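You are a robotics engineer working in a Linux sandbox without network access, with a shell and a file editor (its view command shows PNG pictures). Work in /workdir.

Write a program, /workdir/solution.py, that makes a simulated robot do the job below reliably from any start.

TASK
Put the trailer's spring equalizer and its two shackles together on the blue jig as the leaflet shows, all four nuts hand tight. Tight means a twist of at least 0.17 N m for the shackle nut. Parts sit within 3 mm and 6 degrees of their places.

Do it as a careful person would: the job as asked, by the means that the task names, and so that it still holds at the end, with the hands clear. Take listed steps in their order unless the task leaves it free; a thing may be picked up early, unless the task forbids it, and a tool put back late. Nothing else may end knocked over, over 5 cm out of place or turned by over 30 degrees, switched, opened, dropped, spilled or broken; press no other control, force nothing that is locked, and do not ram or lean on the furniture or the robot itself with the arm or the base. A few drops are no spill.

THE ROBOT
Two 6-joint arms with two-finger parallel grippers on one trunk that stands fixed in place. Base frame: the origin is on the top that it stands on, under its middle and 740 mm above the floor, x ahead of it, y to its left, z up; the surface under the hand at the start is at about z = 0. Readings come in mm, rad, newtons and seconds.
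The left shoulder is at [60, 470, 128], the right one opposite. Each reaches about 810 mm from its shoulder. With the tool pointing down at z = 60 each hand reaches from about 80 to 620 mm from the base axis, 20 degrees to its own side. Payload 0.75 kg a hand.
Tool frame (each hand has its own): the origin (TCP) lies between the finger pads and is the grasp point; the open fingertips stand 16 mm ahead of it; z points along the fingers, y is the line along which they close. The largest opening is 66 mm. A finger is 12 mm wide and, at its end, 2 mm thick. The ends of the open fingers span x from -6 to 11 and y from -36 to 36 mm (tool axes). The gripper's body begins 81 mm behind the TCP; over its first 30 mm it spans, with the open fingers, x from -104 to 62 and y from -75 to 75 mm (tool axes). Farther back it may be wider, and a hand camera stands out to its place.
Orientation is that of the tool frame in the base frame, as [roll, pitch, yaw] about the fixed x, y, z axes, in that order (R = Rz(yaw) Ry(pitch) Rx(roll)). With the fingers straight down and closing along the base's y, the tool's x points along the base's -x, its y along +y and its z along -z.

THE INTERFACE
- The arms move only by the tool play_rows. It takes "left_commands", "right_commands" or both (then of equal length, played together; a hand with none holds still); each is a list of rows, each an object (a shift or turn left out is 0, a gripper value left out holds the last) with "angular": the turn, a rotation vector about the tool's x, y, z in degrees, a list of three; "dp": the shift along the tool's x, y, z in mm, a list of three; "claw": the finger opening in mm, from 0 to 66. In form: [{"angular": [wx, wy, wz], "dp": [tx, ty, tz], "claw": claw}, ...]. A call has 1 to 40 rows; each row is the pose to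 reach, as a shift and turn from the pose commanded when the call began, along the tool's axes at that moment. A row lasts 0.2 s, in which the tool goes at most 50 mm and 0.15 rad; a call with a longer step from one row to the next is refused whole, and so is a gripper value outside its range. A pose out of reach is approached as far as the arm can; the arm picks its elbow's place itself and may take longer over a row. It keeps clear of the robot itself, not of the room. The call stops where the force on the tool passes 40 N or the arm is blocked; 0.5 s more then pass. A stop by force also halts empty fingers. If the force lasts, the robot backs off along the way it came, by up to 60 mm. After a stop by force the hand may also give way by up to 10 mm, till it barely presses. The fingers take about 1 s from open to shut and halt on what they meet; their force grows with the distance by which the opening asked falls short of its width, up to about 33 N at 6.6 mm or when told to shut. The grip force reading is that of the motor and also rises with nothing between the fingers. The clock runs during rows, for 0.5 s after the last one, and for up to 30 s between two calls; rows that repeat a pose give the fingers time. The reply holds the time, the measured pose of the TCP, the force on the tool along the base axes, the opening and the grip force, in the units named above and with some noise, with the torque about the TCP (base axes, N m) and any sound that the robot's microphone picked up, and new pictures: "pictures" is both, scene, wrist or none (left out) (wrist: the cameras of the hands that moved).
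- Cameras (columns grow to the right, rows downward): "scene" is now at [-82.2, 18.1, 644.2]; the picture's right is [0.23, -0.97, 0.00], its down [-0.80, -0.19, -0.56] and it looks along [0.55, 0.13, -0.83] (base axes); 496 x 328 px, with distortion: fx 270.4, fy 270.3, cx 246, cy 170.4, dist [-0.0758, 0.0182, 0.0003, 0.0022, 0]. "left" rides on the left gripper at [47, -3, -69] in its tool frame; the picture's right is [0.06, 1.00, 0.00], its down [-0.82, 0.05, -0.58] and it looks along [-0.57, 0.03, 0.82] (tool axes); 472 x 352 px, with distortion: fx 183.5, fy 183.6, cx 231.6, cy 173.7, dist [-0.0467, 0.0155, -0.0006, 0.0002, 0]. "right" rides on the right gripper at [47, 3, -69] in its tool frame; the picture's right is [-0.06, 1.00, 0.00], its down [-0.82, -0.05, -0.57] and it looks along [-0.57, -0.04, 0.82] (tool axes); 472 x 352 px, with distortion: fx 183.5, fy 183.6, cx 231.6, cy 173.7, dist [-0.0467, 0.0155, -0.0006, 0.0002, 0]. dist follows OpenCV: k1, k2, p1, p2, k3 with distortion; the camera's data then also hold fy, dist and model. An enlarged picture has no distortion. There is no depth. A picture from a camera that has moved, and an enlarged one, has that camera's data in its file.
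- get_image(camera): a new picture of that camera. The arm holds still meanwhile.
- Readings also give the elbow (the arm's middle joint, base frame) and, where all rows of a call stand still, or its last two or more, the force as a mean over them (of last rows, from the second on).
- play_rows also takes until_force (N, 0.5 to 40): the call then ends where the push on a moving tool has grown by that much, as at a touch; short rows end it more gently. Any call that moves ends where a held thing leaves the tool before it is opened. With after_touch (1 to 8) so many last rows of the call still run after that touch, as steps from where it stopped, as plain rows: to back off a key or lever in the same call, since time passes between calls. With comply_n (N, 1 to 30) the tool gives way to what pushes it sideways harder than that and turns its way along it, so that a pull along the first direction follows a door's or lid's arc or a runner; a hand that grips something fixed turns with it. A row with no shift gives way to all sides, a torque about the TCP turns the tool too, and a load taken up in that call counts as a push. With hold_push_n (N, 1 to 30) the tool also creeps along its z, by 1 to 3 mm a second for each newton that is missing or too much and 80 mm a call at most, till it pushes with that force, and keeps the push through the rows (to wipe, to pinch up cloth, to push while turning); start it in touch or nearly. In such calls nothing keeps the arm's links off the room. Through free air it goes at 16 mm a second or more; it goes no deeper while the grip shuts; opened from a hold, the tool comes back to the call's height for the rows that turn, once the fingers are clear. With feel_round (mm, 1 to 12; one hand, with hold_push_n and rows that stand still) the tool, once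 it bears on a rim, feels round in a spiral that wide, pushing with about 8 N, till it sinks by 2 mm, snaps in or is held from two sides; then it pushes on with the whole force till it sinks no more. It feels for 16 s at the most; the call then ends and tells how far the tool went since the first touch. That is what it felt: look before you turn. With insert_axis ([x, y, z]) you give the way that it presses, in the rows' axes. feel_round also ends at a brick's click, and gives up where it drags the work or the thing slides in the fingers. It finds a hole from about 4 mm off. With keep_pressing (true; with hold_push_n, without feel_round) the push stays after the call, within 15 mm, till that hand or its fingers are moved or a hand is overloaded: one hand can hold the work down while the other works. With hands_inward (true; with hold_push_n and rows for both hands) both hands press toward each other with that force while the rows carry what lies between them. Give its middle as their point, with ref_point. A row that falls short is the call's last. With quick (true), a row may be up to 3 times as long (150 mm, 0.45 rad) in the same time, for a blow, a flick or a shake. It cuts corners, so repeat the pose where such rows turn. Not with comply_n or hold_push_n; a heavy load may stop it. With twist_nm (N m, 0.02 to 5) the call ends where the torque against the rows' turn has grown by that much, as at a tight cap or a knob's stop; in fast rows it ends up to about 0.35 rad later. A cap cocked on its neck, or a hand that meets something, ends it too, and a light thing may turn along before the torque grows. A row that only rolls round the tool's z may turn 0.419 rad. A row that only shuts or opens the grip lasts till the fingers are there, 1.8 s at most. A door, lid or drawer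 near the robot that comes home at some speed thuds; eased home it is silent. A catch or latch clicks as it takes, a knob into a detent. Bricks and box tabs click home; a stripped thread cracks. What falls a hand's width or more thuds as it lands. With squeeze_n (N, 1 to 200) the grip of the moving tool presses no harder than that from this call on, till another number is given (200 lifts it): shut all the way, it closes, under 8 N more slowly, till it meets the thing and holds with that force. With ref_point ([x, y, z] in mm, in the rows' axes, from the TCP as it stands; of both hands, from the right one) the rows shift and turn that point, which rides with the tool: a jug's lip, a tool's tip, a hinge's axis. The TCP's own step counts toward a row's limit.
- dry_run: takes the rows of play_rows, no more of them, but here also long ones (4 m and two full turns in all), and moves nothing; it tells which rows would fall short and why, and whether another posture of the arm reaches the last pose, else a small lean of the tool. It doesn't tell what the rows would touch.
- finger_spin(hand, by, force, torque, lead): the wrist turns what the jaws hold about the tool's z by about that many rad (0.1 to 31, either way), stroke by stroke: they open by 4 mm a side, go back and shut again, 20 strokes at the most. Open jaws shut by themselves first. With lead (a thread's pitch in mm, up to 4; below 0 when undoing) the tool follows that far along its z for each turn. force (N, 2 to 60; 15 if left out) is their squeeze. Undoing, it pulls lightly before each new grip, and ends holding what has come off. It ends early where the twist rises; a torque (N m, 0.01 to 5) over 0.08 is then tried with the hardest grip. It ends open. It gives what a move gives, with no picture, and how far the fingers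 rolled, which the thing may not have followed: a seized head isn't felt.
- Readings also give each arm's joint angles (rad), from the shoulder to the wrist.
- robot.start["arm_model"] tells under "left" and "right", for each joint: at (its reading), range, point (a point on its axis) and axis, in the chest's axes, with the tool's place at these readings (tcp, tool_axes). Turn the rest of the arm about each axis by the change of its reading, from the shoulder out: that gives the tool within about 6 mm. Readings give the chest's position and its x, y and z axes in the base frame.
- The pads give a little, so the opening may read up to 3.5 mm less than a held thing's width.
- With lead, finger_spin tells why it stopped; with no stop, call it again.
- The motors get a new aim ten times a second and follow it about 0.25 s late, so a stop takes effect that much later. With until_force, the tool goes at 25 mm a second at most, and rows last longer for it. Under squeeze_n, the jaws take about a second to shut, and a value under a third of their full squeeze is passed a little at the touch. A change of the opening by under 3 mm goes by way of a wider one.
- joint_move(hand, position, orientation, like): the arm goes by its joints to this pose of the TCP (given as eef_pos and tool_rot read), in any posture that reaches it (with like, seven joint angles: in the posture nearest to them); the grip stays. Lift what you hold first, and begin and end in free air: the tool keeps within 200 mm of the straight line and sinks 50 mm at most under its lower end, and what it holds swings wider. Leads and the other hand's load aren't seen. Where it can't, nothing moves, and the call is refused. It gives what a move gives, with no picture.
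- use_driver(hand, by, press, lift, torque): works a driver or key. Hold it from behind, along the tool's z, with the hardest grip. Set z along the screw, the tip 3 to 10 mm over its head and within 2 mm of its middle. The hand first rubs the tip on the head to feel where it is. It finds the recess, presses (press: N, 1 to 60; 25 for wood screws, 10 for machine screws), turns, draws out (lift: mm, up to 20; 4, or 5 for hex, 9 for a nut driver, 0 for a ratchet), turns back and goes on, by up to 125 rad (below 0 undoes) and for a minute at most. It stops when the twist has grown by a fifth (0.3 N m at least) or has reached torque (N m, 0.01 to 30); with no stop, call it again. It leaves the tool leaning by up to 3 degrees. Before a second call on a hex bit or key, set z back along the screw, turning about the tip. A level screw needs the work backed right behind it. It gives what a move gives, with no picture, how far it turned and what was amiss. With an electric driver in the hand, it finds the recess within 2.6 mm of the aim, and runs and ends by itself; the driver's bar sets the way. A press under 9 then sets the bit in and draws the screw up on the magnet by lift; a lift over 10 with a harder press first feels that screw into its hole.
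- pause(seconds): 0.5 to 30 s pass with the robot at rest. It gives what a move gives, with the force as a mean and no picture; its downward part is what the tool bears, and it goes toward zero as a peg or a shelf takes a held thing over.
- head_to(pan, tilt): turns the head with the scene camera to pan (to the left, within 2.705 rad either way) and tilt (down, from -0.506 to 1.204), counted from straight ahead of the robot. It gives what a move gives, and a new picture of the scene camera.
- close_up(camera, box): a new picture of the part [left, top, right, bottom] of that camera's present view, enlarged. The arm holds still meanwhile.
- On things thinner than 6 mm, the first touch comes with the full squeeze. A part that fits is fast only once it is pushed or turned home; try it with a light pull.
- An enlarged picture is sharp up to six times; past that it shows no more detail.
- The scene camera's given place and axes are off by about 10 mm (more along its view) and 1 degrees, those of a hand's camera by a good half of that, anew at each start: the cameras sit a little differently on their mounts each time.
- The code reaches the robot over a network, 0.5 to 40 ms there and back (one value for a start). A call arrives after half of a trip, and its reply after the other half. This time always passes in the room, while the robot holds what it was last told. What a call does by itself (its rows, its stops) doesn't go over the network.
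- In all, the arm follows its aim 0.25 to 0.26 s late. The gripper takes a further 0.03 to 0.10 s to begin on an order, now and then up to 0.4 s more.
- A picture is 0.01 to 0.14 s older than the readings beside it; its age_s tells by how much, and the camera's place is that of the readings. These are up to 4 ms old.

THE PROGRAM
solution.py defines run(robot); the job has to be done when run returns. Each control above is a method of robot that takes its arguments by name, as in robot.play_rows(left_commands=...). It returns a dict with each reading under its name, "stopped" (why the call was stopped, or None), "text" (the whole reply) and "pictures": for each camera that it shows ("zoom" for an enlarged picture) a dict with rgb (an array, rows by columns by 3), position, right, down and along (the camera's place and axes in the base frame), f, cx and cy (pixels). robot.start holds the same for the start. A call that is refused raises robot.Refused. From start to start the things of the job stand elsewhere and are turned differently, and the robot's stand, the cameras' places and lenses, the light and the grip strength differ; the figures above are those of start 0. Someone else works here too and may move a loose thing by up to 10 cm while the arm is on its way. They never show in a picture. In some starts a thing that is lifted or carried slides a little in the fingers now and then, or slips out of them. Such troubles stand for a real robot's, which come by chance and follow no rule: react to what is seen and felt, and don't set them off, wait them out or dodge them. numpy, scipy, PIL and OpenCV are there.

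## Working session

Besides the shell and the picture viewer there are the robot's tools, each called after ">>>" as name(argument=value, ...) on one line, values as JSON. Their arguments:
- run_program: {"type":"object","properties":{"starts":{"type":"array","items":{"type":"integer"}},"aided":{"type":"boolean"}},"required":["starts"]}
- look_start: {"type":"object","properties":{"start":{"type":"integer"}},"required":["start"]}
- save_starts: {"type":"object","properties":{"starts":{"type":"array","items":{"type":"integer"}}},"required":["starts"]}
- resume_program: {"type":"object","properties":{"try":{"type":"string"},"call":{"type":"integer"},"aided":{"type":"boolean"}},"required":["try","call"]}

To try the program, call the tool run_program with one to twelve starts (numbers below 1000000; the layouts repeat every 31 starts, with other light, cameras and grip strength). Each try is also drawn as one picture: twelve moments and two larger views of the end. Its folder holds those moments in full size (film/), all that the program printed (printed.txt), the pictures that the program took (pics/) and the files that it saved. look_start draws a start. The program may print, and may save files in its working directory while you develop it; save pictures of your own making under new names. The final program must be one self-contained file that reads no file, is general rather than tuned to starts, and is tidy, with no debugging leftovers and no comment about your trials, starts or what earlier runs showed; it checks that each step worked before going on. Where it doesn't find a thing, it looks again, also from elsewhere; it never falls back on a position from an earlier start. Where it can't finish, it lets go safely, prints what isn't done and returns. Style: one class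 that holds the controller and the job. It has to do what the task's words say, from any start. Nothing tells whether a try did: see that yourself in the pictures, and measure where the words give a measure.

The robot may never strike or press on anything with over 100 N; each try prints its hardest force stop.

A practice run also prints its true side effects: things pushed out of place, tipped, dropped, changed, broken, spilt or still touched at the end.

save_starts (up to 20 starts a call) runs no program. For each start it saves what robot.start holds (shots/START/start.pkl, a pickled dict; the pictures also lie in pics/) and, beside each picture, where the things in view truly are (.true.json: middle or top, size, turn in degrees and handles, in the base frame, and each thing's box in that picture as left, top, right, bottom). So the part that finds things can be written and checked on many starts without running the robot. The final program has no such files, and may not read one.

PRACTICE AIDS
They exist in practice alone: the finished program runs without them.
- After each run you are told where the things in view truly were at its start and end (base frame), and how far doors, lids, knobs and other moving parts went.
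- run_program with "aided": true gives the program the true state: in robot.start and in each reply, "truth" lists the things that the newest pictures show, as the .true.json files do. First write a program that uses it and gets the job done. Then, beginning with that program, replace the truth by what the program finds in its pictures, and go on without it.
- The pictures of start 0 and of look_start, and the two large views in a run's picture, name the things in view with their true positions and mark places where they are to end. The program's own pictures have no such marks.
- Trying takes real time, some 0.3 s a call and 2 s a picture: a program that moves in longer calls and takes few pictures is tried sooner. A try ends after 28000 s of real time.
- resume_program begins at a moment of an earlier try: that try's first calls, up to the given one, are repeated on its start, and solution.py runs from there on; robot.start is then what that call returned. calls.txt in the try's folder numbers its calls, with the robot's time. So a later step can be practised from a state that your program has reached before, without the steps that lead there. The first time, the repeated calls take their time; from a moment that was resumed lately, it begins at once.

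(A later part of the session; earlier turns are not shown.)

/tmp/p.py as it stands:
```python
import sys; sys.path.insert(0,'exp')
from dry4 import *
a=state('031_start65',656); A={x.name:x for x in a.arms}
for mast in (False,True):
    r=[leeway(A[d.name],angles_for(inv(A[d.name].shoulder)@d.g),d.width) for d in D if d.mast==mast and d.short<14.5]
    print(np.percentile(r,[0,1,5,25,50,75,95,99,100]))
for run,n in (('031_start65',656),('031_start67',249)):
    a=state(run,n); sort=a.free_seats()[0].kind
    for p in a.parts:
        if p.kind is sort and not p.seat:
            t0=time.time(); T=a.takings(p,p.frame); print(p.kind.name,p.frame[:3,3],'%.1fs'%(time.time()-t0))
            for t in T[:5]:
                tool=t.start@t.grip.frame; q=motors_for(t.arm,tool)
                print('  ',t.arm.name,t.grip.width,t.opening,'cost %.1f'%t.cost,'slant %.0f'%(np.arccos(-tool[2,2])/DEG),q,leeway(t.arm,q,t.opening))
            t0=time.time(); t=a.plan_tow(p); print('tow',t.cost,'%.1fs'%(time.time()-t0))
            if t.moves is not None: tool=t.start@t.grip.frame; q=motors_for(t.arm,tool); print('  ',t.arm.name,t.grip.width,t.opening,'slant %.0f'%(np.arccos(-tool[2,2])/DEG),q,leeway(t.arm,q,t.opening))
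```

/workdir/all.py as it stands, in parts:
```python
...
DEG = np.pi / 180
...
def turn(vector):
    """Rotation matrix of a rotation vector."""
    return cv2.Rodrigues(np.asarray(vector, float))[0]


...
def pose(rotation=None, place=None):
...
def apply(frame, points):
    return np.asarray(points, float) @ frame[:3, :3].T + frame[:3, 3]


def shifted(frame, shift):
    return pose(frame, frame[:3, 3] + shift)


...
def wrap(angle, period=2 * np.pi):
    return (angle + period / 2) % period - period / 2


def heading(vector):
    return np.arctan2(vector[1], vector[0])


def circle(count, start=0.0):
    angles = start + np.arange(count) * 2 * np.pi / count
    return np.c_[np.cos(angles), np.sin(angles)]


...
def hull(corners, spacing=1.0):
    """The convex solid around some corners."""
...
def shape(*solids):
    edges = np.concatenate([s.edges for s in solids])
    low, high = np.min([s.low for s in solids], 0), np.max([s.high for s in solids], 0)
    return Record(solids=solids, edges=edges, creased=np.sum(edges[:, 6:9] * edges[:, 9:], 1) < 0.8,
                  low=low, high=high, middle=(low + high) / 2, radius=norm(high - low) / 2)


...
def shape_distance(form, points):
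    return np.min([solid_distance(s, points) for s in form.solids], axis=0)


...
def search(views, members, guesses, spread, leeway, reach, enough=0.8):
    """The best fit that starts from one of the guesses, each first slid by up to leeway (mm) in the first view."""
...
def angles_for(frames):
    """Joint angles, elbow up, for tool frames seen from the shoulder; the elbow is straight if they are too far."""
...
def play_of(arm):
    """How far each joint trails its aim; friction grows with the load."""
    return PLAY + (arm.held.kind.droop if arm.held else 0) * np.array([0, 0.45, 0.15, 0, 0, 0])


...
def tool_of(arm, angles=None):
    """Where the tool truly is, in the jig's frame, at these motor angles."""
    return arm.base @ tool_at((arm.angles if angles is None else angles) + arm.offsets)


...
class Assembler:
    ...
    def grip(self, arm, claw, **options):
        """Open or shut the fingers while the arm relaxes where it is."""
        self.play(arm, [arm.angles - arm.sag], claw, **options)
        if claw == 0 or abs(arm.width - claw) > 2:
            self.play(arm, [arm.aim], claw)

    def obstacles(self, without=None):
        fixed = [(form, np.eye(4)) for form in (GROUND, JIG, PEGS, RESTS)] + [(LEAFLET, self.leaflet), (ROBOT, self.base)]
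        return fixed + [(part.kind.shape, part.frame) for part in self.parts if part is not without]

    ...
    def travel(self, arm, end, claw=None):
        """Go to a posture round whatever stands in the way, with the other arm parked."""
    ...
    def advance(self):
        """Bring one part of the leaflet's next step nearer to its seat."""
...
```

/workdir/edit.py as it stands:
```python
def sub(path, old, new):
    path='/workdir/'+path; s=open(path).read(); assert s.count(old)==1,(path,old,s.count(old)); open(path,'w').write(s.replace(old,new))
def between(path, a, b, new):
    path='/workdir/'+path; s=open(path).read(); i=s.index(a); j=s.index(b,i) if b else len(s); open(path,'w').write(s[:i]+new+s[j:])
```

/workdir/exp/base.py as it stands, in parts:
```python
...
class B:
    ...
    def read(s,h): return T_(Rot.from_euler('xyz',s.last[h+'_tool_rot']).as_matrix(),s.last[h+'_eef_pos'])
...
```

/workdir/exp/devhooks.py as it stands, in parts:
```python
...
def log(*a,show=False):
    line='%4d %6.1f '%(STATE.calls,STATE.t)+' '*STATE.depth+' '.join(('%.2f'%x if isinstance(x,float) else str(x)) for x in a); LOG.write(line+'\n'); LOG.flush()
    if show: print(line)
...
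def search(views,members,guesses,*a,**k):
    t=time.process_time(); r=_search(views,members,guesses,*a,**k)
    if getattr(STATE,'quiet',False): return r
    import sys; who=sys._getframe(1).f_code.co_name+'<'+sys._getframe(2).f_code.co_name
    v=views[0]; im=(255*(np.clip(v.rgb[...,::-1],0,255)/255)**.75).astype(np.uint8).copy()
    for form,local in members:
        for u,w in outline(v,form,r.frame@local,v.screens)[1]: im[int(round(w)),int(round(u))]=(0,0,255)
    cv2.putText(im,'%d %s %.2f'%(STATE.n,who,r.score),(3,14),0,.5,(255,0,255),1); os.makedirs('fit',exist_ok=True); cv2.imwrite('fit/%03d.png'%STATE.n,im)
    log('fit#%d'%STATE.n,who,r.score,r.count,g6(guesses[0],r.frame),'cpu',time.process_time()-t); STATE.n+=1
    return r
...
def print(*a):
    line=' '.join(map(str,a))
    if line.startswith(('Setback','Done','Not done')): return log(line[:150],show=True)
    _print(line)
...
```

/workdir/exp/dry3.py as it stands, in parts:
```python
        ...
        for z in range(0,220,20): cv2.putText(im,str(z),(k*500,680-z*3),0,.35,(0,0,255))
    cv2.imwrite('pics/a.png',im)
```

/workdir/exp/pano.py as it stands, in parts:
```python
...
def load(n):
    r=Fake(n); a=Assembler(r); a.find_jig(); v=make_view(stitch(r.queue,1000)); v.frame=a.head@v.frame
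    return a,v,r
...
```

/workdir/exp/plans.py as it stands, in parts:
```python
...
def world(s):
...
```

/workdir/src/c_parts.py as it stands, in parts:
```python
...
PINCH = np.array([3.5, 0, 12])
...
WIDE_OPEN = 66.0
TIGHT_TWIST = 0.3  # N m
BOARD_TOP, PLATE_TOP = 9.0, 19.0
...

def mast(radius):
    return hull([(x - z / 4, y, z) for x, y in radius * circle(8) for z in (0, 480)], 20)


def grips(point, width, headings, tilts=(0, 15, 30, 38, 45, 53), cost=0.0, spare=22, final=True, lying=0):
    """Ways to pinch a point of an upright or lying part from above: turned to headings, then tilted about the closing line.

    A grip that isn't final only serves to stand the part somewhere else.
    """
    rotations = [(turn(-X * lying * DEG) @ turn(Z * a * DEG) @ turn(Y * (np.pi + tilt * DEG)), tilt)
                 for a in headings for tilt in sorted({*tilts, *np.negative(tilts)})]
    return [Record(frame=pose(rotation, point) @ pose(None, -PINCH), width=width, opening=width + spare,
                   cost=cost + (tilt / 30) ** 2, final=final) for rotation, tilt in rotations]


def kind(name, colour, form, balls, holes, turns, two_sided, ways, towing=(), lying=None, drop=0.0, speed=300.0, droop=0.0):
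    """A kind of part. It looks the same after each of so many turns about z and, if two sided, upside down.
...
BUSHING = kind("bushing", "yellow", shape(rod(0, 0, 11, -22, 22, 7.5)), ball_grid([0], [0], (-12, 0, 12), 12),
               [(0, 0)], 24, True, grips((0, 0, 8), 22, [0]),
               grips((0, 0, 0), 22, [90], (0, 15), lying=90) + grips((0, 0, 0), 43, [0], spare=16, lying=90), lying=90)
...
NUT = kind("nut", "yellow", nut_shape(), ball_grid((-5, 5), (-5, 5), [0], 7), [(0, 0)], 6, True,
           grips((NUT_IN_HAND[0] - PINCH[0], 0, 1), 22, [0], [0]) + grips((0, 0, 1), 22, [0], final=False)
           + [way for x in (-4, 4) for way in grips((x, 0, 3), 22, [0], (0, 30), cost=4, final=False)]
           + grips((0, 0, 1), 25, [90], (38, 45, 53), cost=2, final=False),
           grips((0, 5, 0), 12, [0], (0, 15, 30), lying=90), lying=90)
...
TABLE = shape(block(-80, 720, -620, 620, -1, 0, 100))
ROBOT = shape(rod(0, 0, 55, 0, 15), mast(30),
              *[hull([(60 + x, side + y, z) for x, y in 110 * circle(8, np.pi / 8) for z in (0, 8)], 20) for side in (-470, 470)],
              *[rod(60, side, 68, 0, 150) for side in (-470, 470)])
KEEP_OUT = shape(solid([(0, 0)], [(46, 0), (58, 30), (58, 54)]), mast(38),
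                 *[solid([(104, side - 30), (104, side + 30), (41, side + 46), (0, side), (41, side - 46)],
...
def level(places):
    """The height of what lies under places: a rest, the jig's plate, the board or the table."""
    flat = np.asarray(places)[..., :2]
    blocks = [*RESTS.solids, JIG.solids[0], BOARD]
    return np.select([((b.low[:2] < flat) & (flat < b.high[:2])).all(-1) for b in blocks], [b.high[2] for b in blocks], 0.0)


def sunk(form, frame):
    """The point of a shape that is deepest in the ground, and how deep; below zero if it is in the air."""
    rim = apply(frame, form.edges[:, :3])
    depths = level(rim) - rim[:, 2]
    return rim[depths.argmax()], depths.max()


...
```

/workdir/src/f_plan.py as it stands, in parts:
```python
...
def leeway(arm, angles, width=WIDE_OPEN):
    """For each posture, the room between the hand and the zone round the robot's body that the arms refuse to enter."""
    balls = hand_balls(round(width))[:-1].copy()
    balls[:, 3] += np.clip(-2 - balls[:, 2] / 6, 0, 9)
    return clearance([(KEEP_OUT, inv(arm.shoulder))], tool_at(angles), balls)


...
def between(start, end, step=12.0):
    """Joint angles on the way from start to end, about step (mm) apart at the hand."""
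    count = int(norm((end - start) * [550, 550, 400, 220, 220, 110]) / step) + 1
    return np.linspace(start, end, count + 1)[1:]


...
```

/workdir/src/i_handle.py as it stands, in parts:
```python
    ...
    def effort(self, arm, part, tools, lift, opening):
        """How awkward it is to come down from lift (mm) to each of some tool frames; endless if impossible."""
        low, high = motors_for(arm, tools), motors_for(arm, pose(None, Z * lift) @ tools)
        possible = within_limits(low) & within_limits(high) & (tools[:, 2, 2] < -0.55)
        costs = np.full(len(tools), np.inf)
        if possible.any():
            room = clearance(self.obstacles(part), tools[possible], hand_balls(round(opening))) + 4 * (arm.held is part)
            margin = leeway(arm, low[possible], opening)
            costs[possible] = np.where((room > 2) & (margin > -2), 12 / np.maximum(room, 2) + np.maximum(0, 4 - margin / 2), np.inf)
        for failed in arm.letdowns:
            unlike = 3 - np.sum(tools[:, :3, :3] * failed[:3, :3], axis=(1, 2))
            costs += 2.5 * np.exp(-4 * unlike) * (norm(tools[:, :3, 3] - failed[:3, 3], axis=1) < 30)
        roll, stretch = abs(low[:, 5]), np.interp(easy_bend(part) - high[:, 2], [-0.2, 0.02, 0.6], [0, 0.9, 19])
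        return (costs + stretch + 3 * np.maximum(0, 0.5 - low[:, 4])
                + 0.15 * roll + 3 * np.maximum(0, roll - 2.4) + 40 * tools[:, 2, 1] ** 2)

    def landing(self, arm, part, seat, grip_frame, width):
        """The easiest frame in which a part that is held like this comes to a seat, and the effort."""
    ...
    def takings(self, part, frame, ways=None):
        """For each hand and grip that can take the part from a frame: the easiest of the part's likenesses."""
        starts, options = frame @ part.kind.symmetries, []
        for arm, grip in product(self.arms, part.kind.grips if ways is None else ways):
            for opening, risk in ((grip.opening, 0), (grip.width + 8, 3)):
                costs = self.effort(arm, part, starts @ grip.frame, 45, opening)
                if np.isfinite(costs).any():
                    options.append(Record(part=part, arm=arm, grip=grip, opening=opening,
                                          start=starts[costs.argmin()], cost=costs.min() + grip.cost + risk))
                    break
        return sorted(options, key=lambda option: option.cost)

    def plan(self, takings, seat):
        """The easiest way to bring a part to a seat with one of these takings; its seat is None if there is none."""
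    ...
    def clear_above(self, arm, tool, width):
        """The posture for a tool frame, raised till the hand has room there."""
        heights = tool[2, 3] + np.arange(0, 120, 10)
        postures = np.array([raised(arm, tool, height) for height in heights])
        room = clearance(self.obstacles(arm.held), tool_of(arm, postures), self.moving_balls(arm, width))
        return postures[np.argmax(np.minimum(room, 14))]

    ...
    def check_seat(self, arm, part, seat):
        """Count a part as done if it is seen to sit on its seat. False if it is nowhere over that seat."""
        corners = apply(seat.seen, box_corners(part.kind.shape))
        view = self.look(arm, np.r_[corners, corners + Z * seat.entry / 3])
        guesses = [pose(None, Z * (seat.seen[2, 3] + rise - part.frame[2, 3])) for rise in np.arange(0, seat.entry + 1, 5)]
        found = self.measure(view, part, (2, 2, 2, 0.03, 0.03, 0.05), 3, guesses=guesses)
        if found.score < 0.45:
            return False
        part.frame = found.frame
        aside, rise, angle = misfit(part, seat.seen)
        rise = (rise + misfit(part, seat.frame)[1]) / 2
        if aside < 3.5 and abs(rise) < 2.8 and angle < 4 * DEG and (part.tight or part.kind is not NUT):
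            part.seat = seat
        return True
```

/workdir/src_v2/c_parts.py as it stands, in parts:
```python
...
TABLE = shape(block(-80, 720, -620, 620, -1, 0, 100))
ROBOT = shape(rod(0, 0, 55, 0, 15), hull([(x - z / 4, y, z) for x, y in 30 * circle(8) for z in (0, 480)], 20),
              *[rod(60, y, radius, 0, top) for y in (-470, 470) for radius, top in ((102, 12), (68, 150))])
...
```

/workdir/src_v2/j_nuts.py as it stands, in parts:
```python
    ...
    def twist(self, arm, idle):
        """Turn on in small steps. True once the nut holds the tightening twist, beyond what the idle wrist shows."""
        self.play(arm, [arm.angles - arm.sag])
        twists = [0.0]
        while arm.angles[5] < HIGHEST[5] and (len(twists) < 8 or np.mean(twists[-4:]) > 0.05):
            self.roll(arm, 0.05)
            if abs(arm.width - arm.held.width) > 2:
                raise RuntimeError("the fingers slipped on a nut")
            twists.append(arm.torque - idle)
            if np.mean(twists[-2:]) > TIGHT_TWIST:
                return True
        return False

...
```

```bash
cd /workdir && cat > /tmp/e.py <<'E'
from edit import *
c='src/c_parts.py'; f='src/f_plan.py'; i='src/i_handle.py'
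sub(i,'np.maximum(0, 4 - margin / 2)','np.maximum(0, 6 - margin)')
between(i,'            for opening, risk in ((grip.opening, 0)','        return sorted(options','''            opening, costs = grip.opening, self.effort(arm, part, starts @ grip.frame, 45, grip.opening)
            if costs.min() > 4:
                snug = self.effort(arm, part, starts @ grip.frame, 45, grip.width + 8) + 3
                opening, costs = (grip.width + 8, snug) if snug.min() < costs.min() else (opening, costs)
            if np.isfinite(costs).any():
                options.append(Record(part=part, arm=arm, grip=grip, opening=opening, start=starts[costs.argmin()],
                                      cost=costs.min() + grip.cost))
''')
E
PYTHONPATH=. python3 /tmp/e.py; cat >> /tmp/p.py <<'E'
for d in D:
    if d.mast and d.short<14.5:
        r=leeway(A[d.name],angles_for(inv(A[d.name].shoulder)@d.g),d.width)
        if r>5: print('%.0f'%r,d.name,apply(d.g,PINCH),d.g[:3,2])
E
./py /tmp/p.py
```

```text
[-15.54 -10.23  -6.74  -2.99  -1.47  -0.35   1.28   2.73  22.01]
[-30.89 -26.46 -20.4   -4.87  -3.47  -2.08  10.3   16.73  18.89]
nut [-176.84 -391.75   15.01] 0.3s
   right 25 47 cost 9.4 slant 45 [-0.1   0.17  2.39  0.01  1.39  0.1 ] 4.1758364527190395
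   right 25 47 cost 10.3 slant 38 [-0.1   0.06  2.45  0.01  1.31  0.1 ] 2.5233095461036754
   right 22 44 cost 10.6 slant 45 [ 0.19  0.16  2.41 -0.15  1.37 -0.03] 1.066843042751671
   right 22 44 cost 12.3 slant 38 [ 0.18  0.05  2.47 -0.15  1.3  -0.05] -1.4586421309016089
   right 22 44 cost 13.5 slant 30 [ 0.16 -0.07  2.52 -0.14  1.23 -0.08] -0.4820804354025654
tow inf 0.0s
bushing [-181.89  439.09   10.97] 0.1s
   left 22 30 cost 19.0 slant 54 [-1.01  0.26  2.38  0.26  1.41 -2.68] -0.47644045395335866
   left 22 30 cost 19.7 slant 40 [-0.91  0.1   2.45  0.19  1.26  0.58] -1.5709266342070123
   left 22 30 cost 20.0 slant 47 [-0.96  0.17  2.42  0.24  1.35 -2.62] -1.6337852764076501
tow 12.090662552727775 13.4s
   left 43 59 slant 45 [-0.23  0.19  2.39 -0.2   1.34 -0.16] 10.401037899362251
14 left [68.93  3.15 70.  ] [-0.32  0.21 -0.92]
6 right [ 33.43 -20.08  95.  ] [-0.38  0.27 -0.88]
6 right [43.85 -3.68 70.  ] [-0.64  0.27 -0.72]
19 right [63.64 -6.83 70.  ] [-0.63  0.11 -0.77]
17 left [51.01 29.66 50.  ] [-0.82 -0.07 -0.57]
7 right [ 43.43 -11.78  70.  ] [-0.81 -0.08 -0.58]
8 right [ 26.88 -29.62  70.  ] [-0.68  0.4  -0.62]
10 left [46.2 13.  70. ] [-0.12 -0.11 -0.99]
8 left [26.74 31.08 70.  ] [-0.21 -0.01 -0.98]
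10 left [33.72 49.63 70.  ] [-0.27  0.05 -0.96]
6 left [34.3 43.  50. ] [-0.2  -0.73 -0.65]
9 right [ 40.32 -11.75  70.  ] [-0.33  0.27 -0.9 ]
16 right [ 38.81 -13.21  95.  ] [-0.1  -0.22 -0.97]
12 right [ 34.59 -47.8   70.  ] [-0.27  0.39 -0.88]
14 right [57.3  17.81 70.  ] [-0.37  0.25 -0.9 ]
10 right [54.99 -1.25 70.  ] [-0.53 -0.12 -0.84]
9 left [40.23 15.18 70.  ] [-0.79  0.02 -0.62]
9 right [ 45.81 -10.51  70.  ] [-0.33 -0.23 -0.92]
16 right [ 20.71 -57.38  95.  ] [-0.34  0.31 -0.89]
11 right [ 69.39 -60.41   7.  ] [-0.07 -0.19 -0.98]
9 left [30.23 31.97 70.  ] [-0.4  -0.33 -0.85]
8 right [ 42.13 -64.45  11.  ] [-0.07  0.02 -1.  ]
17 left [40.17 -8.23 95.  ] [-0.67 -0.19 -0.72]
```

```bash
cd /workdir && cat > /tmp/e.py <<'E'
from edit import *
c='src/c_parts.py'
sub(c,', (58, 54)]), mast(38),',', (58, 54)]),')
sub(c,'mast(30),','hull([(x - z / 4, y, z) for x, y in 30 * circle(8) for z in (0, 480)], 20),')
between(c,'def mast(','def grips(','')
E
PYTHONPATH=. python3 /tmp/e.py; cat > exp/nearbase.py <<'E'
from plans import *
def gapto(p,obs): 
    P=apply(p.frame,p.kind.shape.edges[::4,:3]); return min(shape_distance(f,apply(inv(fr),P)).min() for f,fr in obs)
for seed in range(int(sys.argv[1]),int(sys.argv[2])):
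    rng=np.random.default_rng(seed); a,J=world([3,4,5,7,6][seed%5]); a.parts=[p for p in a.parts if p.kind.name in('strap','washer')]
    k,lying=[(NUT,0),(BUSHING,90),(NUT,90),(BUSHING,0),(BUSHING,90),(NUT,0)][seed%6]; s=1 if k is NUT else -1
    while True:
        R=turn(Z*rng.uniform(0,6.3))@turn(X*lying*DEG); r=rng.uniform(110,145); th=rng.uniform(-20,90)*DEG
        f=pose(R,np.array([60+r*np.cos(th),s*(-470+r*np.sin(th)),0])-J); f=shifted(f,Z*sunk(k.shape,f)[1]); p=Record(kind=k,frame=f,seat=None)
        if gapto(p,a.obstacles()[1:])>0 and level(sunk(k.shape,f)[0])==level(f[:3,3])<10: break
    a.parts.append(p); a.seats=[x for x in a.seats if x.kind is k]; a.jig_found=True; out=[]; low=[]
    for arm in a.arms: arm.calibrated=arm.parked=arm.in_step=True; arm.aim=arm.angles-arm.sag
    def play(arm,aims,claw=None,**o):
        aims=np.array(aims); low.append(leeway(arm,aims,max(arm.width,claw or 0)).min()); arm.aim=aims[-1]; arm.angles=arm.aim+arm.sag-(0 if o.get('quick') or claw is not None else play_of(arm)*np.eye(6)[1])
        if claw is not None: arm.width=claw or a.want
    th0=a.take_hold
    def take(plan): a.want=plan.grip.width-1; out.append('%s%s w%d/%d s%.0f c%.0f'%(plan.arm.name[0],'~' if not hasattr(plan,'seat') else '' if plan.seat.final else '*',plan.grip.width,plan.opening,np.arccos(-(plan.start@plan.grip.frame)[2,2])/DEG,plan.cost)); th0(plan)
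    def mh(arm): arm.held.frame=tool_of(arm)@arm.in_hand; return True
    def put_on(arm,seat): a.travel(arm,a.clear_above(arm,shifted(a.landing(arm,p,seat,inv(arm.in_hand),arm.width)[0],Z*100)@inv(arm.in_hand),22)); p.seat=seat
    a.play=play; a.take_hold=take; a.locate=lambda *x:0; a.measure_held=mh; a.put_on=put_on; a.prepare=lambda:0; t0=time.time()
    try:
        for _ in range(4):
            if not p.seat: low.clear(); a.advance(); out.append('(min %.0f@%d)'%(min(low),np.argmin(low)))
    except RuntimeError as e: out.append('FAIL '+str(e))
    print(seed,k.name,lying,'r%.0f th%.0f z%.0f axis%.0f'%(r,th/DEG,f[2,3],wrap(s*heading(f[:,2])-th,np.pi)/DEG),'%.0fs'%(time.time()-t0),' '.join(out),flush=True)
E
(timeout 500 ./py exp/nearbase.py 0 30 > /tmp/o1 2>&1 & timeout 500 ./py exp/nearbase.py 30 60 > /tmp/o2 2>&1; wait); cat /tmp/o1 /tmp/o2 | sort -k2,3 -k4,4
```

```text
9 bushing 0 r120 th46 z22 axis-46 3s l w22/44 s30 c9 (min 0@3)
27 bushing 0 r121 th-7 z22 axis7 0s l w22/44 s30 c6 (min 5@3)
51 bushing 0 r121 th8 z22 axis-8 0s l w22/44 s30 c7 (min 4@3)
3 bushing 0 r124 th37 z22 axis-37 0s l w22/44 s30 c8 (min 2@3)
57 bushing 0 r126 th73 z22 axis-73 0s l w22/44 s30 c3 (min 13@3)
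45 bushing 0 r128 th64 z22 axis-64 0s l w22/44 s45 c4 (min 16@7)
39 bushing 0 r129 th-5 z22 axis5 0s l w22/44 s53 c5 (min 13@8)
33 bushing 0 r130 th80 z22 axis-80 0s l w22/44 s30 c3 (min 11@3)
21 bushing 0 r131 th58 z31 axis-58 0s l w22/44 s15 c3 (min 10@3)
15 bushing 0 r139 th18 z22 axis-18 0s l w22/44 s45 c4 (min 18@8)
16 bushing 90 r125 th-10 z11 axis75 10s l~ w43/59 s45 c12 (min 9@7) l w22/44 s45 c5 (min 13@4)
22 bushing 90 r126 th89 z11 axis-54 23s l w22/30 s40 c13 (min 12@1)
10 bushing 90 r128 th-5 z11 axis41 0s l w22/44 s45 c5 (min 11@5)
4 bushing 90 r128 th87 z11 axis22 0s l w22/44 s37 c6 (min 18@3)
52 bushing 90 r130 th37 z11 axis11 10s l w22/44 s37 c9 (min 14@7)
43 bushing 90 r131 th5 z11 axis-38 0s l w22/44 s45 c5 (min 16@5)
49 bushing 90 r131 th23 z11 axis-64 13s l~ w43/59 s45 c11 (min 7@7) l w22/44 s37 c6 (min 20@4)
37 bushing 90 r133 th-12 z11 axis28 0s l w22/44 s45 c5 (min 21@7)
31 bushing 90 r134 th-16 z11 axis-65 18s l~ w43/59 s30 c10 (min 15@3) l w22/44 s45 c5 (min 26@8)
40 bushing 90 r134 th84 z11 axis-77 20s l~ w43/59 s30 c10 (min 20@3) l w22/44 s45 c5 (min 21@4)
25 bushing 90 r138 th-7 z11 axis-81 12s l~ w43/59 s15 c10 (min 9@4) l w22/44 s45 c5 (min 21@4)
13 bushing 90 r140 th69 z11 axis69 16s l~ w43/59 s30 c10 (min 18@3) l w22/44 s45 c5 (min 26@8)
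55 bushing 90 r140 th4 z11 axis-34 0s l w22/44 s45 c5 (min 27@8)
28 bushing 90 r141 th64 z11 axis78 18s l~ w43/59 s30 c10 (min 24@3) l w22/44 s45 c5 (min 24@4)
34 bushing 90 r141 th7 z11 axis82 17s l~ w43/59 s15 c10 (min 13@4) l w22/44 s37 c6 (min 9@4)
58 bushing 90 r141 th7 z11 axis-28 0s l w22/44 s45 c5 (min 30@7)
7 bushing 90 r141 th65 z11 axis-21 0s l w22/44 s37 c7 (min 30@0)
19 bushing 90 r142 th10 z11 axis-72 14s l~ w43/59 s30 c10 (min 19@3) l w22/44 s37 c6 (min 24@4)
1 bushing 90 r143 th-4 z11 axis89 11s l~ w43/59 s15 c10 (min 15@4) l w22/44 s45 c5 (min 8@4)
46 bushing 90 r143 th-11 z11 axis56 0s l w22/44 s45 c5 (min 15@5)
17 nut 0 r116 th41 z6 axis-41 0s FAIL no nut can be gripped
0 nut 0 r119 th-15 z6 axis15 0s FAIL no nut can be gripped
6 nut 0 r122 th21 z15 axis-21 4s r* w22/44 s30 c9 (min 8@3) l w22/44 s0 c2 (min 30@0)
24 nut 0 r124 th43 z6 axis-43 7s r* w22/44 s30 c20 (min 9@3) r w22/44 s0 c3 (min 30@0)
36 nut 0 r124 th78 z6 axis-78 5s r* w22/30 s30 c12 (min 16@3) l w22/44 s0 c2 (min 30@0)
42 nut 0 r125 th74 z6 axis-74 4s r* w22/44 s30 c10 (min 7@3) r w22/44 s0 c2 (min 18@1)
35 nut 0 r126 th83 z6 axis-83 4s r* w22/44 s30 c10 (min 14@3) r w22/44 s0 c3 (min 30@0)
11 nut 0 r127 th46 z15 axis-46 4s r* w22/44 s30 c9 (min 11@3) l w22/44 s0 c2 (min 30@0)
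29 nut 0 r128 th37 z6 axis-37 7s r* w22/44 s30 c21 (min 7@3) r w22/44 s0 c3 (min 30@0)
54 nut 0 r128 th-11 z6 axis11 6s r* w22/44 s38 c21 (min 10@3) r w22/44 s0 c3 (min 30@0)
48 nut 0 r131 th37 z6 axis-37 3s r* w22/44 s30 c10 (min 11@3) r w22/44 s0 c3 (min 30@0)
23 nut 0 r132 th-6 z6 axis6 4s r* w22/44 s30 c10 (min 16@9) r w22/44 s0 c3 (min 30@0)
18 nut 0 r135 th11 z6 axis-11 3s r* w22/44 s30 c10 (min 17@3) r w22/44 s0 c3 (min 30@0)
53 nut 0 r135 th16 z6 axis-16 3s r* w22/44 s15 c9 (min 5@3) r w22/44 s0 c3 (min 30@0)
47 nut 0 r136 th31 z15 axis-31 2s r* w22/44 s15 c8 (min 9@5) r w22/44 s0 c2 (min 30@0)
30 nut 0 r137 th75 z6 axis-75 4s r* w22/44 s30 c10 (min 23@3) r w22/44 s0 c3 (min 30@0)
41 nut 0 r137 th-6 z6 axis6 5s r* w22/44 s30 c9 (min 19@8) l w22/44 s0 c2 (min 30@0)
5 nut 0 r138 th37 z15 axis-37 3s r* w22/44 s15 c9 (min 9@5) r w22/44 s0 c3 (min 30@0)
59 nut 0 r139 th-7 z6 axis7 7s r* w22/44 s38 c22 (min 14@5) r w22/44 s0 c3 (min 30@0)
12 nut 0 r143 th1 z6 axis-1 4s r* w22/44 s30 c10 (min 16@4) r w22/44 s0 c2 (min 18@1)
26 nut 90 r118 th-13 z11 axis-80 20s r~ w12/34 s45 c15 (min -8@7) r* w25/47 s45 c12 (min 10@0) l w22/44 s0 c2 (min 30@0)
38 nut 90 r119 th59 z11 axis26 0s FAIL no nut can be gripped
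44 nut 90 r119 th25 z11 axis-70 24s r~ w12/34 s45 c16 (min 6@3) r* w25/47 s52 c22 (min 30@0) r w22/44 s0 c3 (min 30@0)
2 nut 90 r120 th70 z11 axis-65 22s r~ w12/34 s45 c15 (min 16@3) r* w25/47 s52 c11 (min 5@2) l w22/44 s0 c2 (min 30@0)
14 nut 90 r123 th57 z11 axis-27 7s r* w25/47 s45 c29 (min 3@3) r w22/44 s0 c3 (min 30@0)
20 nut 90 r126 th-7 z20 axis18 5s r* w25/47 s37 c14 (min 11@3) r w22/44 s0 c3 (min 30@0)
56 nut 90 r129 th6 z11 axis-14 7s r* w25/33 s45 c19 (min 14@7) l w22/44 s0 c2 (min 30@0)
32 nut 90 r130 th21 z20 axis-54 27s r* w25/33 s52 c18 (min 4@3) l w22/44 s0 c2 (min 30@0)
50 nut 90 r139 th40 z20 axis-26 3s r* w25/47 s37 c14 (min 12@3) r w22/44 s0 c3 (min 30@0)
8 nut 90 r145 th15 z11 axis13 3s r* w25/47 s37 c13 (min 22@7) l w22/44 s0 c2 (min 30@0)
```

```bash
cd /workdir && grep -n "Setback" runs/031_start66/log.txt | head -4; n=$(grep "slipped on a nut" runs/031_start66/log.txt | head -1 | awk '{print $1}'); W=170 ./lg 031_start66 $((n-75)) $((n+25)) "roll|twist|SEAT|Setback|HELD|check_seat|PLAN" | head -70
```

```text
645: 589  935.1 Setback: the fingers did not get the flats of a nut.
655: 600  951.0 Setback: the fingers did not get the flats of a nut.
665: 610  966.0 Setback: the fingers did not get the flats of a nut.
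675: 620  981.0 Setback: the fingers did not get the flats of a nut.
```

```bash
cd /workdir && W=170 ./lg 031_start66 500 602 "roll|twist|SEAT|Setback|HELD|check_seat|PLAN|regrip" | cut -c1-150 | head -90
```

```text
 500 803.3 fit#136 measure<check_seat 0.48 166 [0.5 0.4 1.2 -0.9 0.2 -0.8]
 500 803.3 SEAT nut True True [0.8 -0.9 2.4] [1.9 1.2 1.7] true [-194 -74 15] 130.0 0
 500 803.3 PLAN nut right [-193.9 -74.2 15.0] -> [-56.0 -73.0 93.0] tilt 0.00 cost 6.31
 513 821.6 HELD [-196.0 -71.0 57.8] tilt 0.91 in [-0.1 -0.3 11.9] w 21.30 true [-195 -74 56] 129.0 0
 515 825.8 HELD [-80.3 -74.5 133.3] tilt 0.46 in [-0.2 -0.3 11.9] w 21.30 true [-80 -75 133] -121.0 1
 521 830.8 HELD [-56.0 -71.2 102.1] tilt 0.50 in [-0.2 -0.4 12.2] w 21.30 true [-56 -72 101] -121.0 0
 525 836.2 roll 4.85 False q6 2.83 M 0.08 w 21.30
 526 836.2 HELD [-56.2 -71.6 100.8] tilt 0.44 in [-0.1 -0.3 11.5] w 21.30 true [-56 -72 100] -38.0 0
 530 843.7 regrip calls 3 -> r [-54.3 -70.6 104.0] w 21.30 F [0.0 2.7 0.4] sag [0 21 6 -1 0 0]
 531 847.4 roll 5.26 False q6 2.84 M 0.05 w 21.30
 532 847.4 HELD [-57.3 -71.6 99.9] tilt 0.54 in [2.3 -0.3 15.3] w 21.30 true [-57 -72 99] 21.0 0
 536 854.9 regrip calls 3 -> r [-53.1 -69.8 101.5] w 21.30 F [-2.9 -6.5 -2.1] sag [0 26 5 -1 1 0]
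 537 858.2 roll 5.25 False q6 2.84 M 0.02 w 21.30
 538 858.2 HELD [-57.0 -71.7 98.8] tilt 0.51 in [-0.1 -0.3 14.3] w 21.30 true [-57 -72 98] 82.0 0
 543 867.0 regrip calls 4 -> r [-54.6 -71.3 102.4] w 21.30 F [-0.7 2.7 0.2] sag [0 20 7 -1 0 1]
 544 871.1 roll 5.25 False q6 2.83 M 0.08 w 21.30
 545 871.1 HELD [-57.3 -71.8 97.8] tilt 0.84 in [2.0 -0.3 16.2] w 21.30 true [-57 -72 97] 141.0 0
 549 879.1 regrip calls 3 -> r [-53.9 -70.2 98.8] w 21.30 F [-1.0 -0.2 0.8] sag [0 23 7 -1 0 0]
 550 882.5 roll 5.25 False q6 2.83 M 0.07 w 21.30
 551 882.5 HELD [-57.3 -71.6 96.8] tilt 0.81 in [0.8 -0.3 13.8] w 21.30 true [-57 -72 96] -158.0 0
 556 891.3 regrip calls 4 -> r [-54.6 -70.9 99.5] w 21.30 F [-0.8 -2.4 0.8] sag [0 20 7 -1 0 0]
 557 895.0 roll 5.25 False q6 2.83 M 0.06 w 21.30
 558 895.0 HELD [-57.5 -71.6 95.6] tilt 0.92 in [1.5 -0.3 15.5] w 21.30 true [-57 -72 95] -99.0 0
 562 903.0 regrip calls 3 -> r [-53.7 -70.5 98.0] w 21.30 F [-0.2 0.3 0.5] sag [0 20 8 -1 -1 1]
 563 906.3 roll 5.25 False q6 2.83 M 0.07 w 21.30
 564 906.3 HELD [-56.9 -72.6 94.4] tilt 1.34 in [0.7 -0.3 15.4] w 21.30 true [-57 -73 93] -38.0 0
 568 914.3 regrip calls 3 -> r [-53.5 -70.4 98.2] w 21.30 F [0.8 2.2 2.1] sag [0 20 8 0 -1 1]
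 569 916.2 roll 5.26 True q6 -0.48 M -0.00 w 21.60
 571 917.8 roll 0.05 False q6 -0.48 M 0.29 w 21.30
 572 918.5 roll 0.05 False q6 -0.42 M 0.32 w 21.60
 573 919.2 roll 0.05 False q6 -0.38 M 0.30 w 21.90
 574 919.9 roll 0.05 False q6 -0.33 M 0.33 w 22.40
 575 920.7 roll 0.05 False q6 -0.28 M 0.32 w 22.70
 576 921.4 roll 0.05 False q6 -0.23 M 0.28 w 22.70
 577 922.1 roll 0.05 False q6 -0.18 M 0.32 w 23.00
 578 922.8 roll 0.05 False q6 -0.12 M 0.35 w 23.20
 579 923.5 roll 0.05 False q6 -0.06 M 0.04 w 22.10
 580 924.3 roll 0.05 False q6 -0.01 M 0.09 w 21.30
 581 925.0 roll 0.05 False q6 0.05 M 0.07 w 20.80
 582 925.7 roll 0.05 False q6 0.08 M 0.18 w 20.20
 582 925.7 twist calls 13 -> False r [-61.2 -78.4 99.3] w 20.20 F [-2.6 -4.9 1.7] sag [0 20 8 0 -1 1]
 583 925.7 HELD [-61.0 -77.4 95.3] tilt 1.47 in [2.3 -0.1 16.1] w 20.20 true [-56 -71 93] -146.0 0
 589 935.1 Setback: the fingers did not get the flats of a nut.
 595 943.5 fit#153 measure<check_seat 0.49 184 [1.6 1.0 1.6 0.8 -0.0 -0.4]
 595 943.5 SEAT nut True False [-0.7 -0.2 2.9] [2.3 1.6 0.8] true [-56 -72 93] -145.0 0
 600 951.0 Setback: the fingers did not get the flats of a nut.
```

```bash
cd /workdir && cat > /tmp/p.py <<'E'
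import glob,re,pickle
for f in sorted(glob.glob('runs/0[23][0-9]_*/log.txt')):
    seq=[];out=[];idle=[]
    for l in open(f):
        m=re.search(r'roll (\S+) (\w+) q6 (\S+) M (\S+) w (\S+)',l)
        if m:
            if m[1]=='0.05': seq.append('%d/%.1f'%(100*float(m[4]),float(m[5])))
            elif m[2]=='False': idle.append(int(100*float(m[4])))
            else: seq=['[%d/%.1f]'%(100*float(m[4]),float(m[5]))]
        if ' twist calls' in l: out.append('   idle%s %s %s'%(idle,' '.join(seq[:16]),'T' if 'True' in l else 'F')); idle=[]
    if out:
        try:
            R=pickle.load(open(f.replace('log.txt','replies.pkl'),'rb')); g=[max(r.get(h+'_grip_force',0) for _,_,r in R) for h in('left','right')]
        except Exception: g=None
        print(f,g); print('\n'.join(out[:5]))
E
python3 /tmp/p.py
```

```text
runs/023_start0/log.txt [33.7, 33.8]
   idle[1, 4, 5, 5, 2, 2, 0] [-33/21.2] 8/21.1 22/21.1 40/21.1 52/21.2 T
   idle[3, 3, 1, 5, 1, 0, 3] [-24/21.1] 20/21.1 31/21.1 44/21.2 T
   idle[-3, 0, 0, 2, 4, -1, 1] [-18/21.2] 21/21.1 40/21.2 47/21.4 T
   idle[5, 1, 0, 5, -1, 3, 4] [-33/21.2] 12/21.1 19/21.1 21/21.1 37/21.2 40/21.2 T
runs/023_start10/log.txt [33.8, 33.7]
   idle[3, 1, 1, 3, 3, 6, 3] [-64/21.5] -4/21.2 17/20.9 39/20.9 56/21.2 T
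   idle[6, 4, 4, 2, 1, 6, 9] [-21/21.2] 32/20.9 38/21.2 T
   idle[-3, 0, 4, 5, 5, 2, -2] [-35/21.2] 12/20.9 32/20.9 41/21.2 T
   idle[-1, 2, 3, -1, 2, 5, 7] [-24/21.2] 18/20.9 32/21.2 45/21.2 T
runs/023_start6/log.txt [32.6, 32.6]
   idle[3, 0, 2, 8, -1, 4, 5] [-28/21.4] 21/21.1 30/21.1 37/21.1 56/21.2 T
   idle[6, 7, 6, 3, 3, 0, 7] [-42/21.1] 11/21.1 31/21.1 44/21.1 T
   idle[6, 4, 8, 3, 4, 1, 6] [-28/21.2] 22/21.1 28/21.1 39/21.1 43/21.2 T
   idle[4, 6, 4, 7, 4, 2, 1] [-5/21.2] 50/21.2 63/21.4 T
runs/025_start39/log.txt [33.8, 33.8]
   idle[9, 5, 2, 6, 4, 3, 5] [-35/21.1] 19/20.9 38/21.1 40/21.1 T
   idle[3, 2, 2, 3, 5, 0, 4] [-30/21.1] 17/20.9 33/21.1 43/21.1 T
   idle[4, 5, 6, 5, 2, 2, 6] [-13/21.1] 28/20.9 38/21.1 48/21.3 T
   idle[6, 2, 4, 3, 4, 5, 5] [-21/21.1] 24/20.9 38/21.1 46/21.3 T
runs/025_start45/log.txt [24.6, 24.7]
   idle[6, 1, 2, 5, 3, 10, 0] [-11/21.3] 21/21.0 25/21.0 30/21.3 33/21.3 35/21.3 41/21.3 T
   idle[-1, 5, 6, 3, 3, 5, 8] [-1/21.3] 33/21.3 39/21.7 T
   idle[4, 6, 7, 9, 2, 7, 7] [-6/21.3] 33/21.3 44/21.3 T
   idle[2, 5, 6, 7, 2, 4, 1] [5/21.7] 33/21.3 35/21.7 T
runs/031_start65/log.txt [29.6, 29.7]
   idle[1, 3, 2, 3, 4, 4, 5] [-13/21.2] 33/21.1 43/21.2 T
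   idle[2, 1, 4, 6, 0, 5, 4] [-24/21.2] 24/21.1 37/21.2 49/21.4 T
   idle[6, 7, 5, 5, 4, 0, 1] [-35/21.2] 12/21.1 31/21.1 33/21.1 41/21.2 T
runs/031_start66/log.txt [21.8, 21.7]
   idle[3, 6, 7, 5, 8, -1, 1] [-9/21.3] 33/21.3 33/21.6 28/21.9 30/22.1 37/22.4 32/22.7 34/22.7 28/23.0 42/22.4 T
   idle[8, 5, 2, 8, 7, 6, 7] [0/21.6] 28/21.3 32/21.6 30/21.9 33/22.4 32/22.7 28/22.7 32/23.0 35/23.2 4/22.1 9/21.3 7/20.8 18/20.2 F
runs/031_start77/log.txt [32.6, 32.8]
   idle[5, 6, 8, 2, 4, 3, 5] [-22/21.2] 24/21.0 35/21.1 39/21.2 T
   idle[5, 1, 1, 2, 1, 6, 3] [-9/21.2] 30/21.1 30/21.1 40/21.2 T
   idle[12, 3, -6, 6, 6, 1, 0] [-13/21.2] 28/21.1 42/21.2 T
   idle[6, 5, 3, 5, 7, 5, 6] [-13/21.4] 45/21.1 56/21.4 T
```

```bash
cd /workdir && cat > /tmp/e.py <<'E'
from edit import *
c='src/c_parts.py'; j='src/j_nuts.py'; i='src/i_handle.py'
sub(c,'22, [0], (0, 30), cost=4','22, [0], (0, 30, 45), cost=4')
sub(c,'TIGHT_TWIST = 0.3  # N m','TIGHT_TWIST = 0.17  # N m')
sub(j,'''            if np.mean(twists[-2:]) > TIGHT_TWIST:
''','''            prised_open = arm.width > arm.held.width + 0.5
            if np.mean(twists[-2:]) > TIGHT_TWIST + (0.03 if prised_open else 0.12):
''')
sub(j,'''"""Turn on in small steps. True once the nut holds the tightening twist, beyond what the idle wrist shows."""''','''"""Turn on in small steps. True once the nut holds the tightening twist, beyond what the idle wrist shows.

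        It has to hold a good deal more, unless the fingers are too weak for that.
        """''')
sub(i,'''        guesses = [pose(None, Z * (seat.seen[2, 3] + rise - part.frame[2, 3])) for rise in np.arange(0, seat.entry + 1, 5)]
''','''        guesses = [pose(turn(Z * yaw), Z * (seat.seen[2, 3] + rise - part.frame[2, 3]))
                   for rise in np.arange(0, seat.entry + 1, 5) for yaw in ((0, -0.35, 0.35) if part.kind is NUT else [0])]
''')
E
PYTHONPATH=. python3 /tmp/e.py; sed -n '/^def fit/,$p' src/d_vision.py; ls runs/031_start66/pics | sed -n '1,6p;300,306p'; grep -c . runs/031_start66/calls.txt; sed -n '595,597p' runs/031_start66/calls.txt | cut -c1-200; grep -h "check_seat" -A1 runs/0{23,25,31}_*/log.txt | grep -B1 "SEAT" | awk '/fit#/{s=$5} /SEAT/{a[$4]=a[$4]" "s} END{for(k in a)print k,a[k]}' | cut -c1-500
```

```text
def fit(views, members, frame, spread, reach=2.0, expected=None, rounds=3):
    """Fit a rigid group of shapes, members = [(shape, its frame in the group)], to the edges in the views.

    The group is expected at a frame, within spread (six deviations, or their covariance). Edges are sought
    up to reach (mm) from the outline. The result holds the frame, what the pictures tell about it
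    (information), the number of outline points in view and the share of them that lie on an edge.
    """
    expected = frame if expected is None else expected
    prior = inv(spread) if np.ndim(spread) == 2 else np.diag(1 / np.square(spread))
    result = Record(frame=frame, information=np.zeros((6, 6)), count=0, score=0.0)
    for _ in range(rounds):
        found = []
        for view in views:
            for index, (form, local) in enumerate(members):
                others = [(f, frame @ l, 0.3) for k, (f, l) in enumerate(members) if k != index]
                points, pixels, normals = outline(view, form, frame @ local, view.screens + others)
                if len(points) == 0:
                    continue
                scale = view.f / ((points - view.frame[:3, 3]) @ view.frame[:3, 2])
                slope = np.c_[normals, -np.sum(normals * (pixels - view.centre), 1) / view.f]
                slope = slope @ view.frame[:3, :3].T * scale[:, None]
                span = np.clip(reach * np.median(scale), 2.5, 30)
                found.append((np.c_[slope, np.cross(points - frame[:3, 3], slope)],
                              *edges_near(view, pixels, normals, span), np.full(len(points), span),
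                              np.maximum(0.6, 0.12 * scale)))
        if not found:
            break
        slope, offset, weight, span, sharp = (np.concatenate(column) for column in zip(*found))
        pull, step = gap(frame, expected), np.zeros(6)
        for shrink in np.geomspace(0.5, 0.15, 8):
            width = np.maximum(span * shrink, sharp)
            miss = offset - (slope @ step)[:, None]
            belief = weight * np.exp(-0.5 * (miss / width[:, None]) ** 2)
            total = belief.sum(1) + 1e-9
            trust = total / (total + 0.25) / (3 * width) ** 2
            information = slope.T @ (slope * trust[:, None])
            step = np.linalg.solve(information + prior,
                                   slope.T @ (trust * (belief * offset).sum(1) / total) + prior @ pull)
        frame, reach = nudged(frame, step), reach * 0.45
        on_edge = (weight * np.exp(-0.5 * (miss / (1.7 * sharp[:, None])) ** 2)).max(1)
        result = Record(frame=frame, information=information, count=len(slope), score=float(on_edge.mean()))
    return result


def search(views, members, guesses, spread, leeway, reach, enough=0.8):
    """The best fit that starts from one of the guesses, each first slid by up to leeway (mm) in the first view."""
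    best = None
    for guess in guesses:
        form, local = members[0]
        moved, _ = slide(views[0], form, guess @ local, leeway, views[0].screens, blur=2.0)
        found = fit(views, members, moved @ inv(local), spread, reach, guess, rounds=3 + (reach > 2) + (reach > 5))
        if best is None or found.score > best.score:
            best = found
        if best.score > enough:
            break
    return best


def seen_from(view, frame):
    """The same view, reckoned in another frame."""
    back = inv(frame)
    return Record(**{**vars(view), "frame": back @ view.frame,
                     "screens": [(form, back @ place, margin) for form, place, margin in view.screens]})


def blue_plates(view):
    """Places and headings of the blue patches that are about as large as the jig."""
    red, green, blue = np.moveaxis(view.rgb + 5, 2, 0)
    blueness = np.log(blue * blue / (red * green))
    plates = []
    for level in np.percentile(blueness, 99) * np.array([0.7, 0.55, 0.85]):
        mask = cv2.morphologyEx((blueness > level).astype(np.uint8), cv2.MORPH_OPEN, np.ones((3, 3)))
        for contour in cv2.findContours(mask, cv2.RETR_EXTERNAL, cv2.CHAIN_APPROX_SIMPLE)[0]:
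            middle, sides, angle = cv2.minAreaRect(on_level(view, contour[:, 0], PLATE_TOP)[:, :2].astype(np.float32))
            misfit = abs(np.sort(sides) - (JIG.high - JIG.low)[:2]).max()
            if misfit < 50:
                plates.append((misfit, (*middle, 0), wrap((angle + 90 * (sides[0] > sides[1])) * DEG, np.pi)))
    return [plate[1:] for plate in sorted(plates)]
000_left.json
000_left.png
000_right.json
000_right.png
000_scene.json
000_scene.png
548_zoom.png
558_zoom.json
558_zoom.png
560_zoom.json
560_zoom.png
561_zoom.json
561_zoom.png
704
595 943.5 s close_up
596 946.7 s play_rows
597 948.0 s play_rows
equalizer  0.82 0.85 0.79 0.80 0.75 0.45 0.78 0.89 0.86 0.81
bushing  0.70 0.82 0.83 0.92 0.91 0.77 0.81 0.78 0.75 0.57 0.79 0.81 0.79 0.65 0.75 0.85 0.79 0.86 0.61 0.76 0.73 0.85 0.84 0.61 0.82 0.88 0.80 0.75 0.79 0.78 0.84 0.84 0.79 0.65 0.81 0.83 0.82 0.67 0.71 0.87 0.79 0.77 0.70 0.85 0.87 0.80 0.81 0.68 0.84
nut  0.65 0.60 0.57 0.56 0.61 0.69 0.67 0.50 0.56 0.68 0.64 0.73 0.65 0.64 0.58 0.59 0.63 0.62 0.57 0.60 0.63 0.71 0.63 0.67 0.65 0.66 0.48 0.49 0.51 0.49 0.49 0.49 0.49 0.49 0.48 0.49 0.51 0.50 0.66 0.52 0.58 0.62 0.62 0.52
washer  0.86 0.77 0.79 0.73 0.84 0.83 0.73 0.80 0.85 0.73 0.89 0.85 0.79 0.87 0.76 0.79 0.87 0.81 0.89 0.79 0.83 0.82 0.83 0.71 0.68 0.80 0.65 0.81 0.80 0.88 0.76 0.90 0.88 0.84
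strap  0.96 0.90 0.96 0.91 0.96 0.92 0.95 0.97 0.80 0.93 0.94 0.93 0.98 0.90 0.95 0.90 0.95 0.93 0.97 0.93 0.99 0.96 0.91 0.92
link  0.72 0.67 0.78 0.68 0.73 0.75 0.69 0.79 0.71 0.76 0.71 0.72 0.79 0.75 0.77 0.66 0.73 0.72 0.78 0.69 0.70 0.71
```

```bash
cd /workdir && cat mont.py; cat > /tmp/p.py <<'E'
from dev import *
import re
L=[]
for f in sorted(glob.glob('runs/0[23][0-9]_*/log.txt')):
    ls=open(f).read().split('\n')
    for a,b in zip(ls,ls[1:]):
        m=re.search(r'fit#(\d+) measure<check_seat (\S+)',a)
        if m and ('SEAT nut' in b or float(m[2])<.5): L.append((float(m[2]),f.replace('log.txt','fit/%03d.png'%int(m[1]))))
L.sort(); seen={}; S=[]
for s,f in L:
    r=f.split('/')[1]
    if seen.get(r,0)<2: seen[r]=seen.get(r,0)+1; S.append(f)
print(S[:12])
ims=[cv2.imread(f) for f in S[:12]]; print([i.shape for i in ims])
ims=[cv2.resize(i,(472,352)) for i in ims]
cv2.imwrite('pics/a.png',np.vstack([np.hstack(ims[k:k+4]) for k in (0,4,8)]))
E
./py /tmp/p.py
```

```text
import sys,cv2,numpy as np
def mont(files,out,cols=3,scale=1.0):
    ims=[cv2.imread(f) if isinstance(f,str) else f for f in files]
    h=max(i.shape[0] for i in ims);w=max(i.shape[1] for i in ims)
    rows=(len(ims)+cols-1)//cols
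    M=np.zeros((rows*h,cols*w,3),np.uint8)
    for k,i in enumerate(ims):
        r,c=divmod(k,cols);M[r*h:r*h+i.shape[0],c*w:c*w+i.shape[1]]=i
        if isinstance(files[k],str): cv2.putText(M,files[k].split('/')[-1][:-4],(c*w+3,r*h+12),0,0.4,(0,255,255),1)
    if scale!=1: M=cv2.resize(M,None,fx=scale,fy=scale,interpolation=cv2.INTER_AREA if scale<1 else cv2.INTER_CUBIC)
    cv2.imwrite(out,M)
if __name__=='__main__':
    mont(sys.argv[4:],sys.argv[1],int(sys.argv[2]),float(sys.argv[3]))
['runs/025_start45/fit/082.png', 'runs/031_start66/fit/136.png', 'runs/031_start66/fit/160.png', 'runs/023_start10/fit/218.png', 'runs/031_start77/fit/165.png', 'runs/031_start77/fit/197.png', 'runs/023_start0/fit/210.png', 'runs/023_start6/fit/134.png', 'runs/023_start0/fit/191.png', 'runs/025_start39/fit/183.png', 'runs/023_start6/fit/187.png', 'runs/025_start39/fit/137.png']
[(351, 472, 3), (351, 472, 3), (351, 472, 3), (351, 472, 3), (351, 472, 3), (351, 472, 3), (351, 472, 3), (351, 472, 3), (351, 472, 3), (351, 472, 3), (351, 472, 3), (351, 472, 3)]
```

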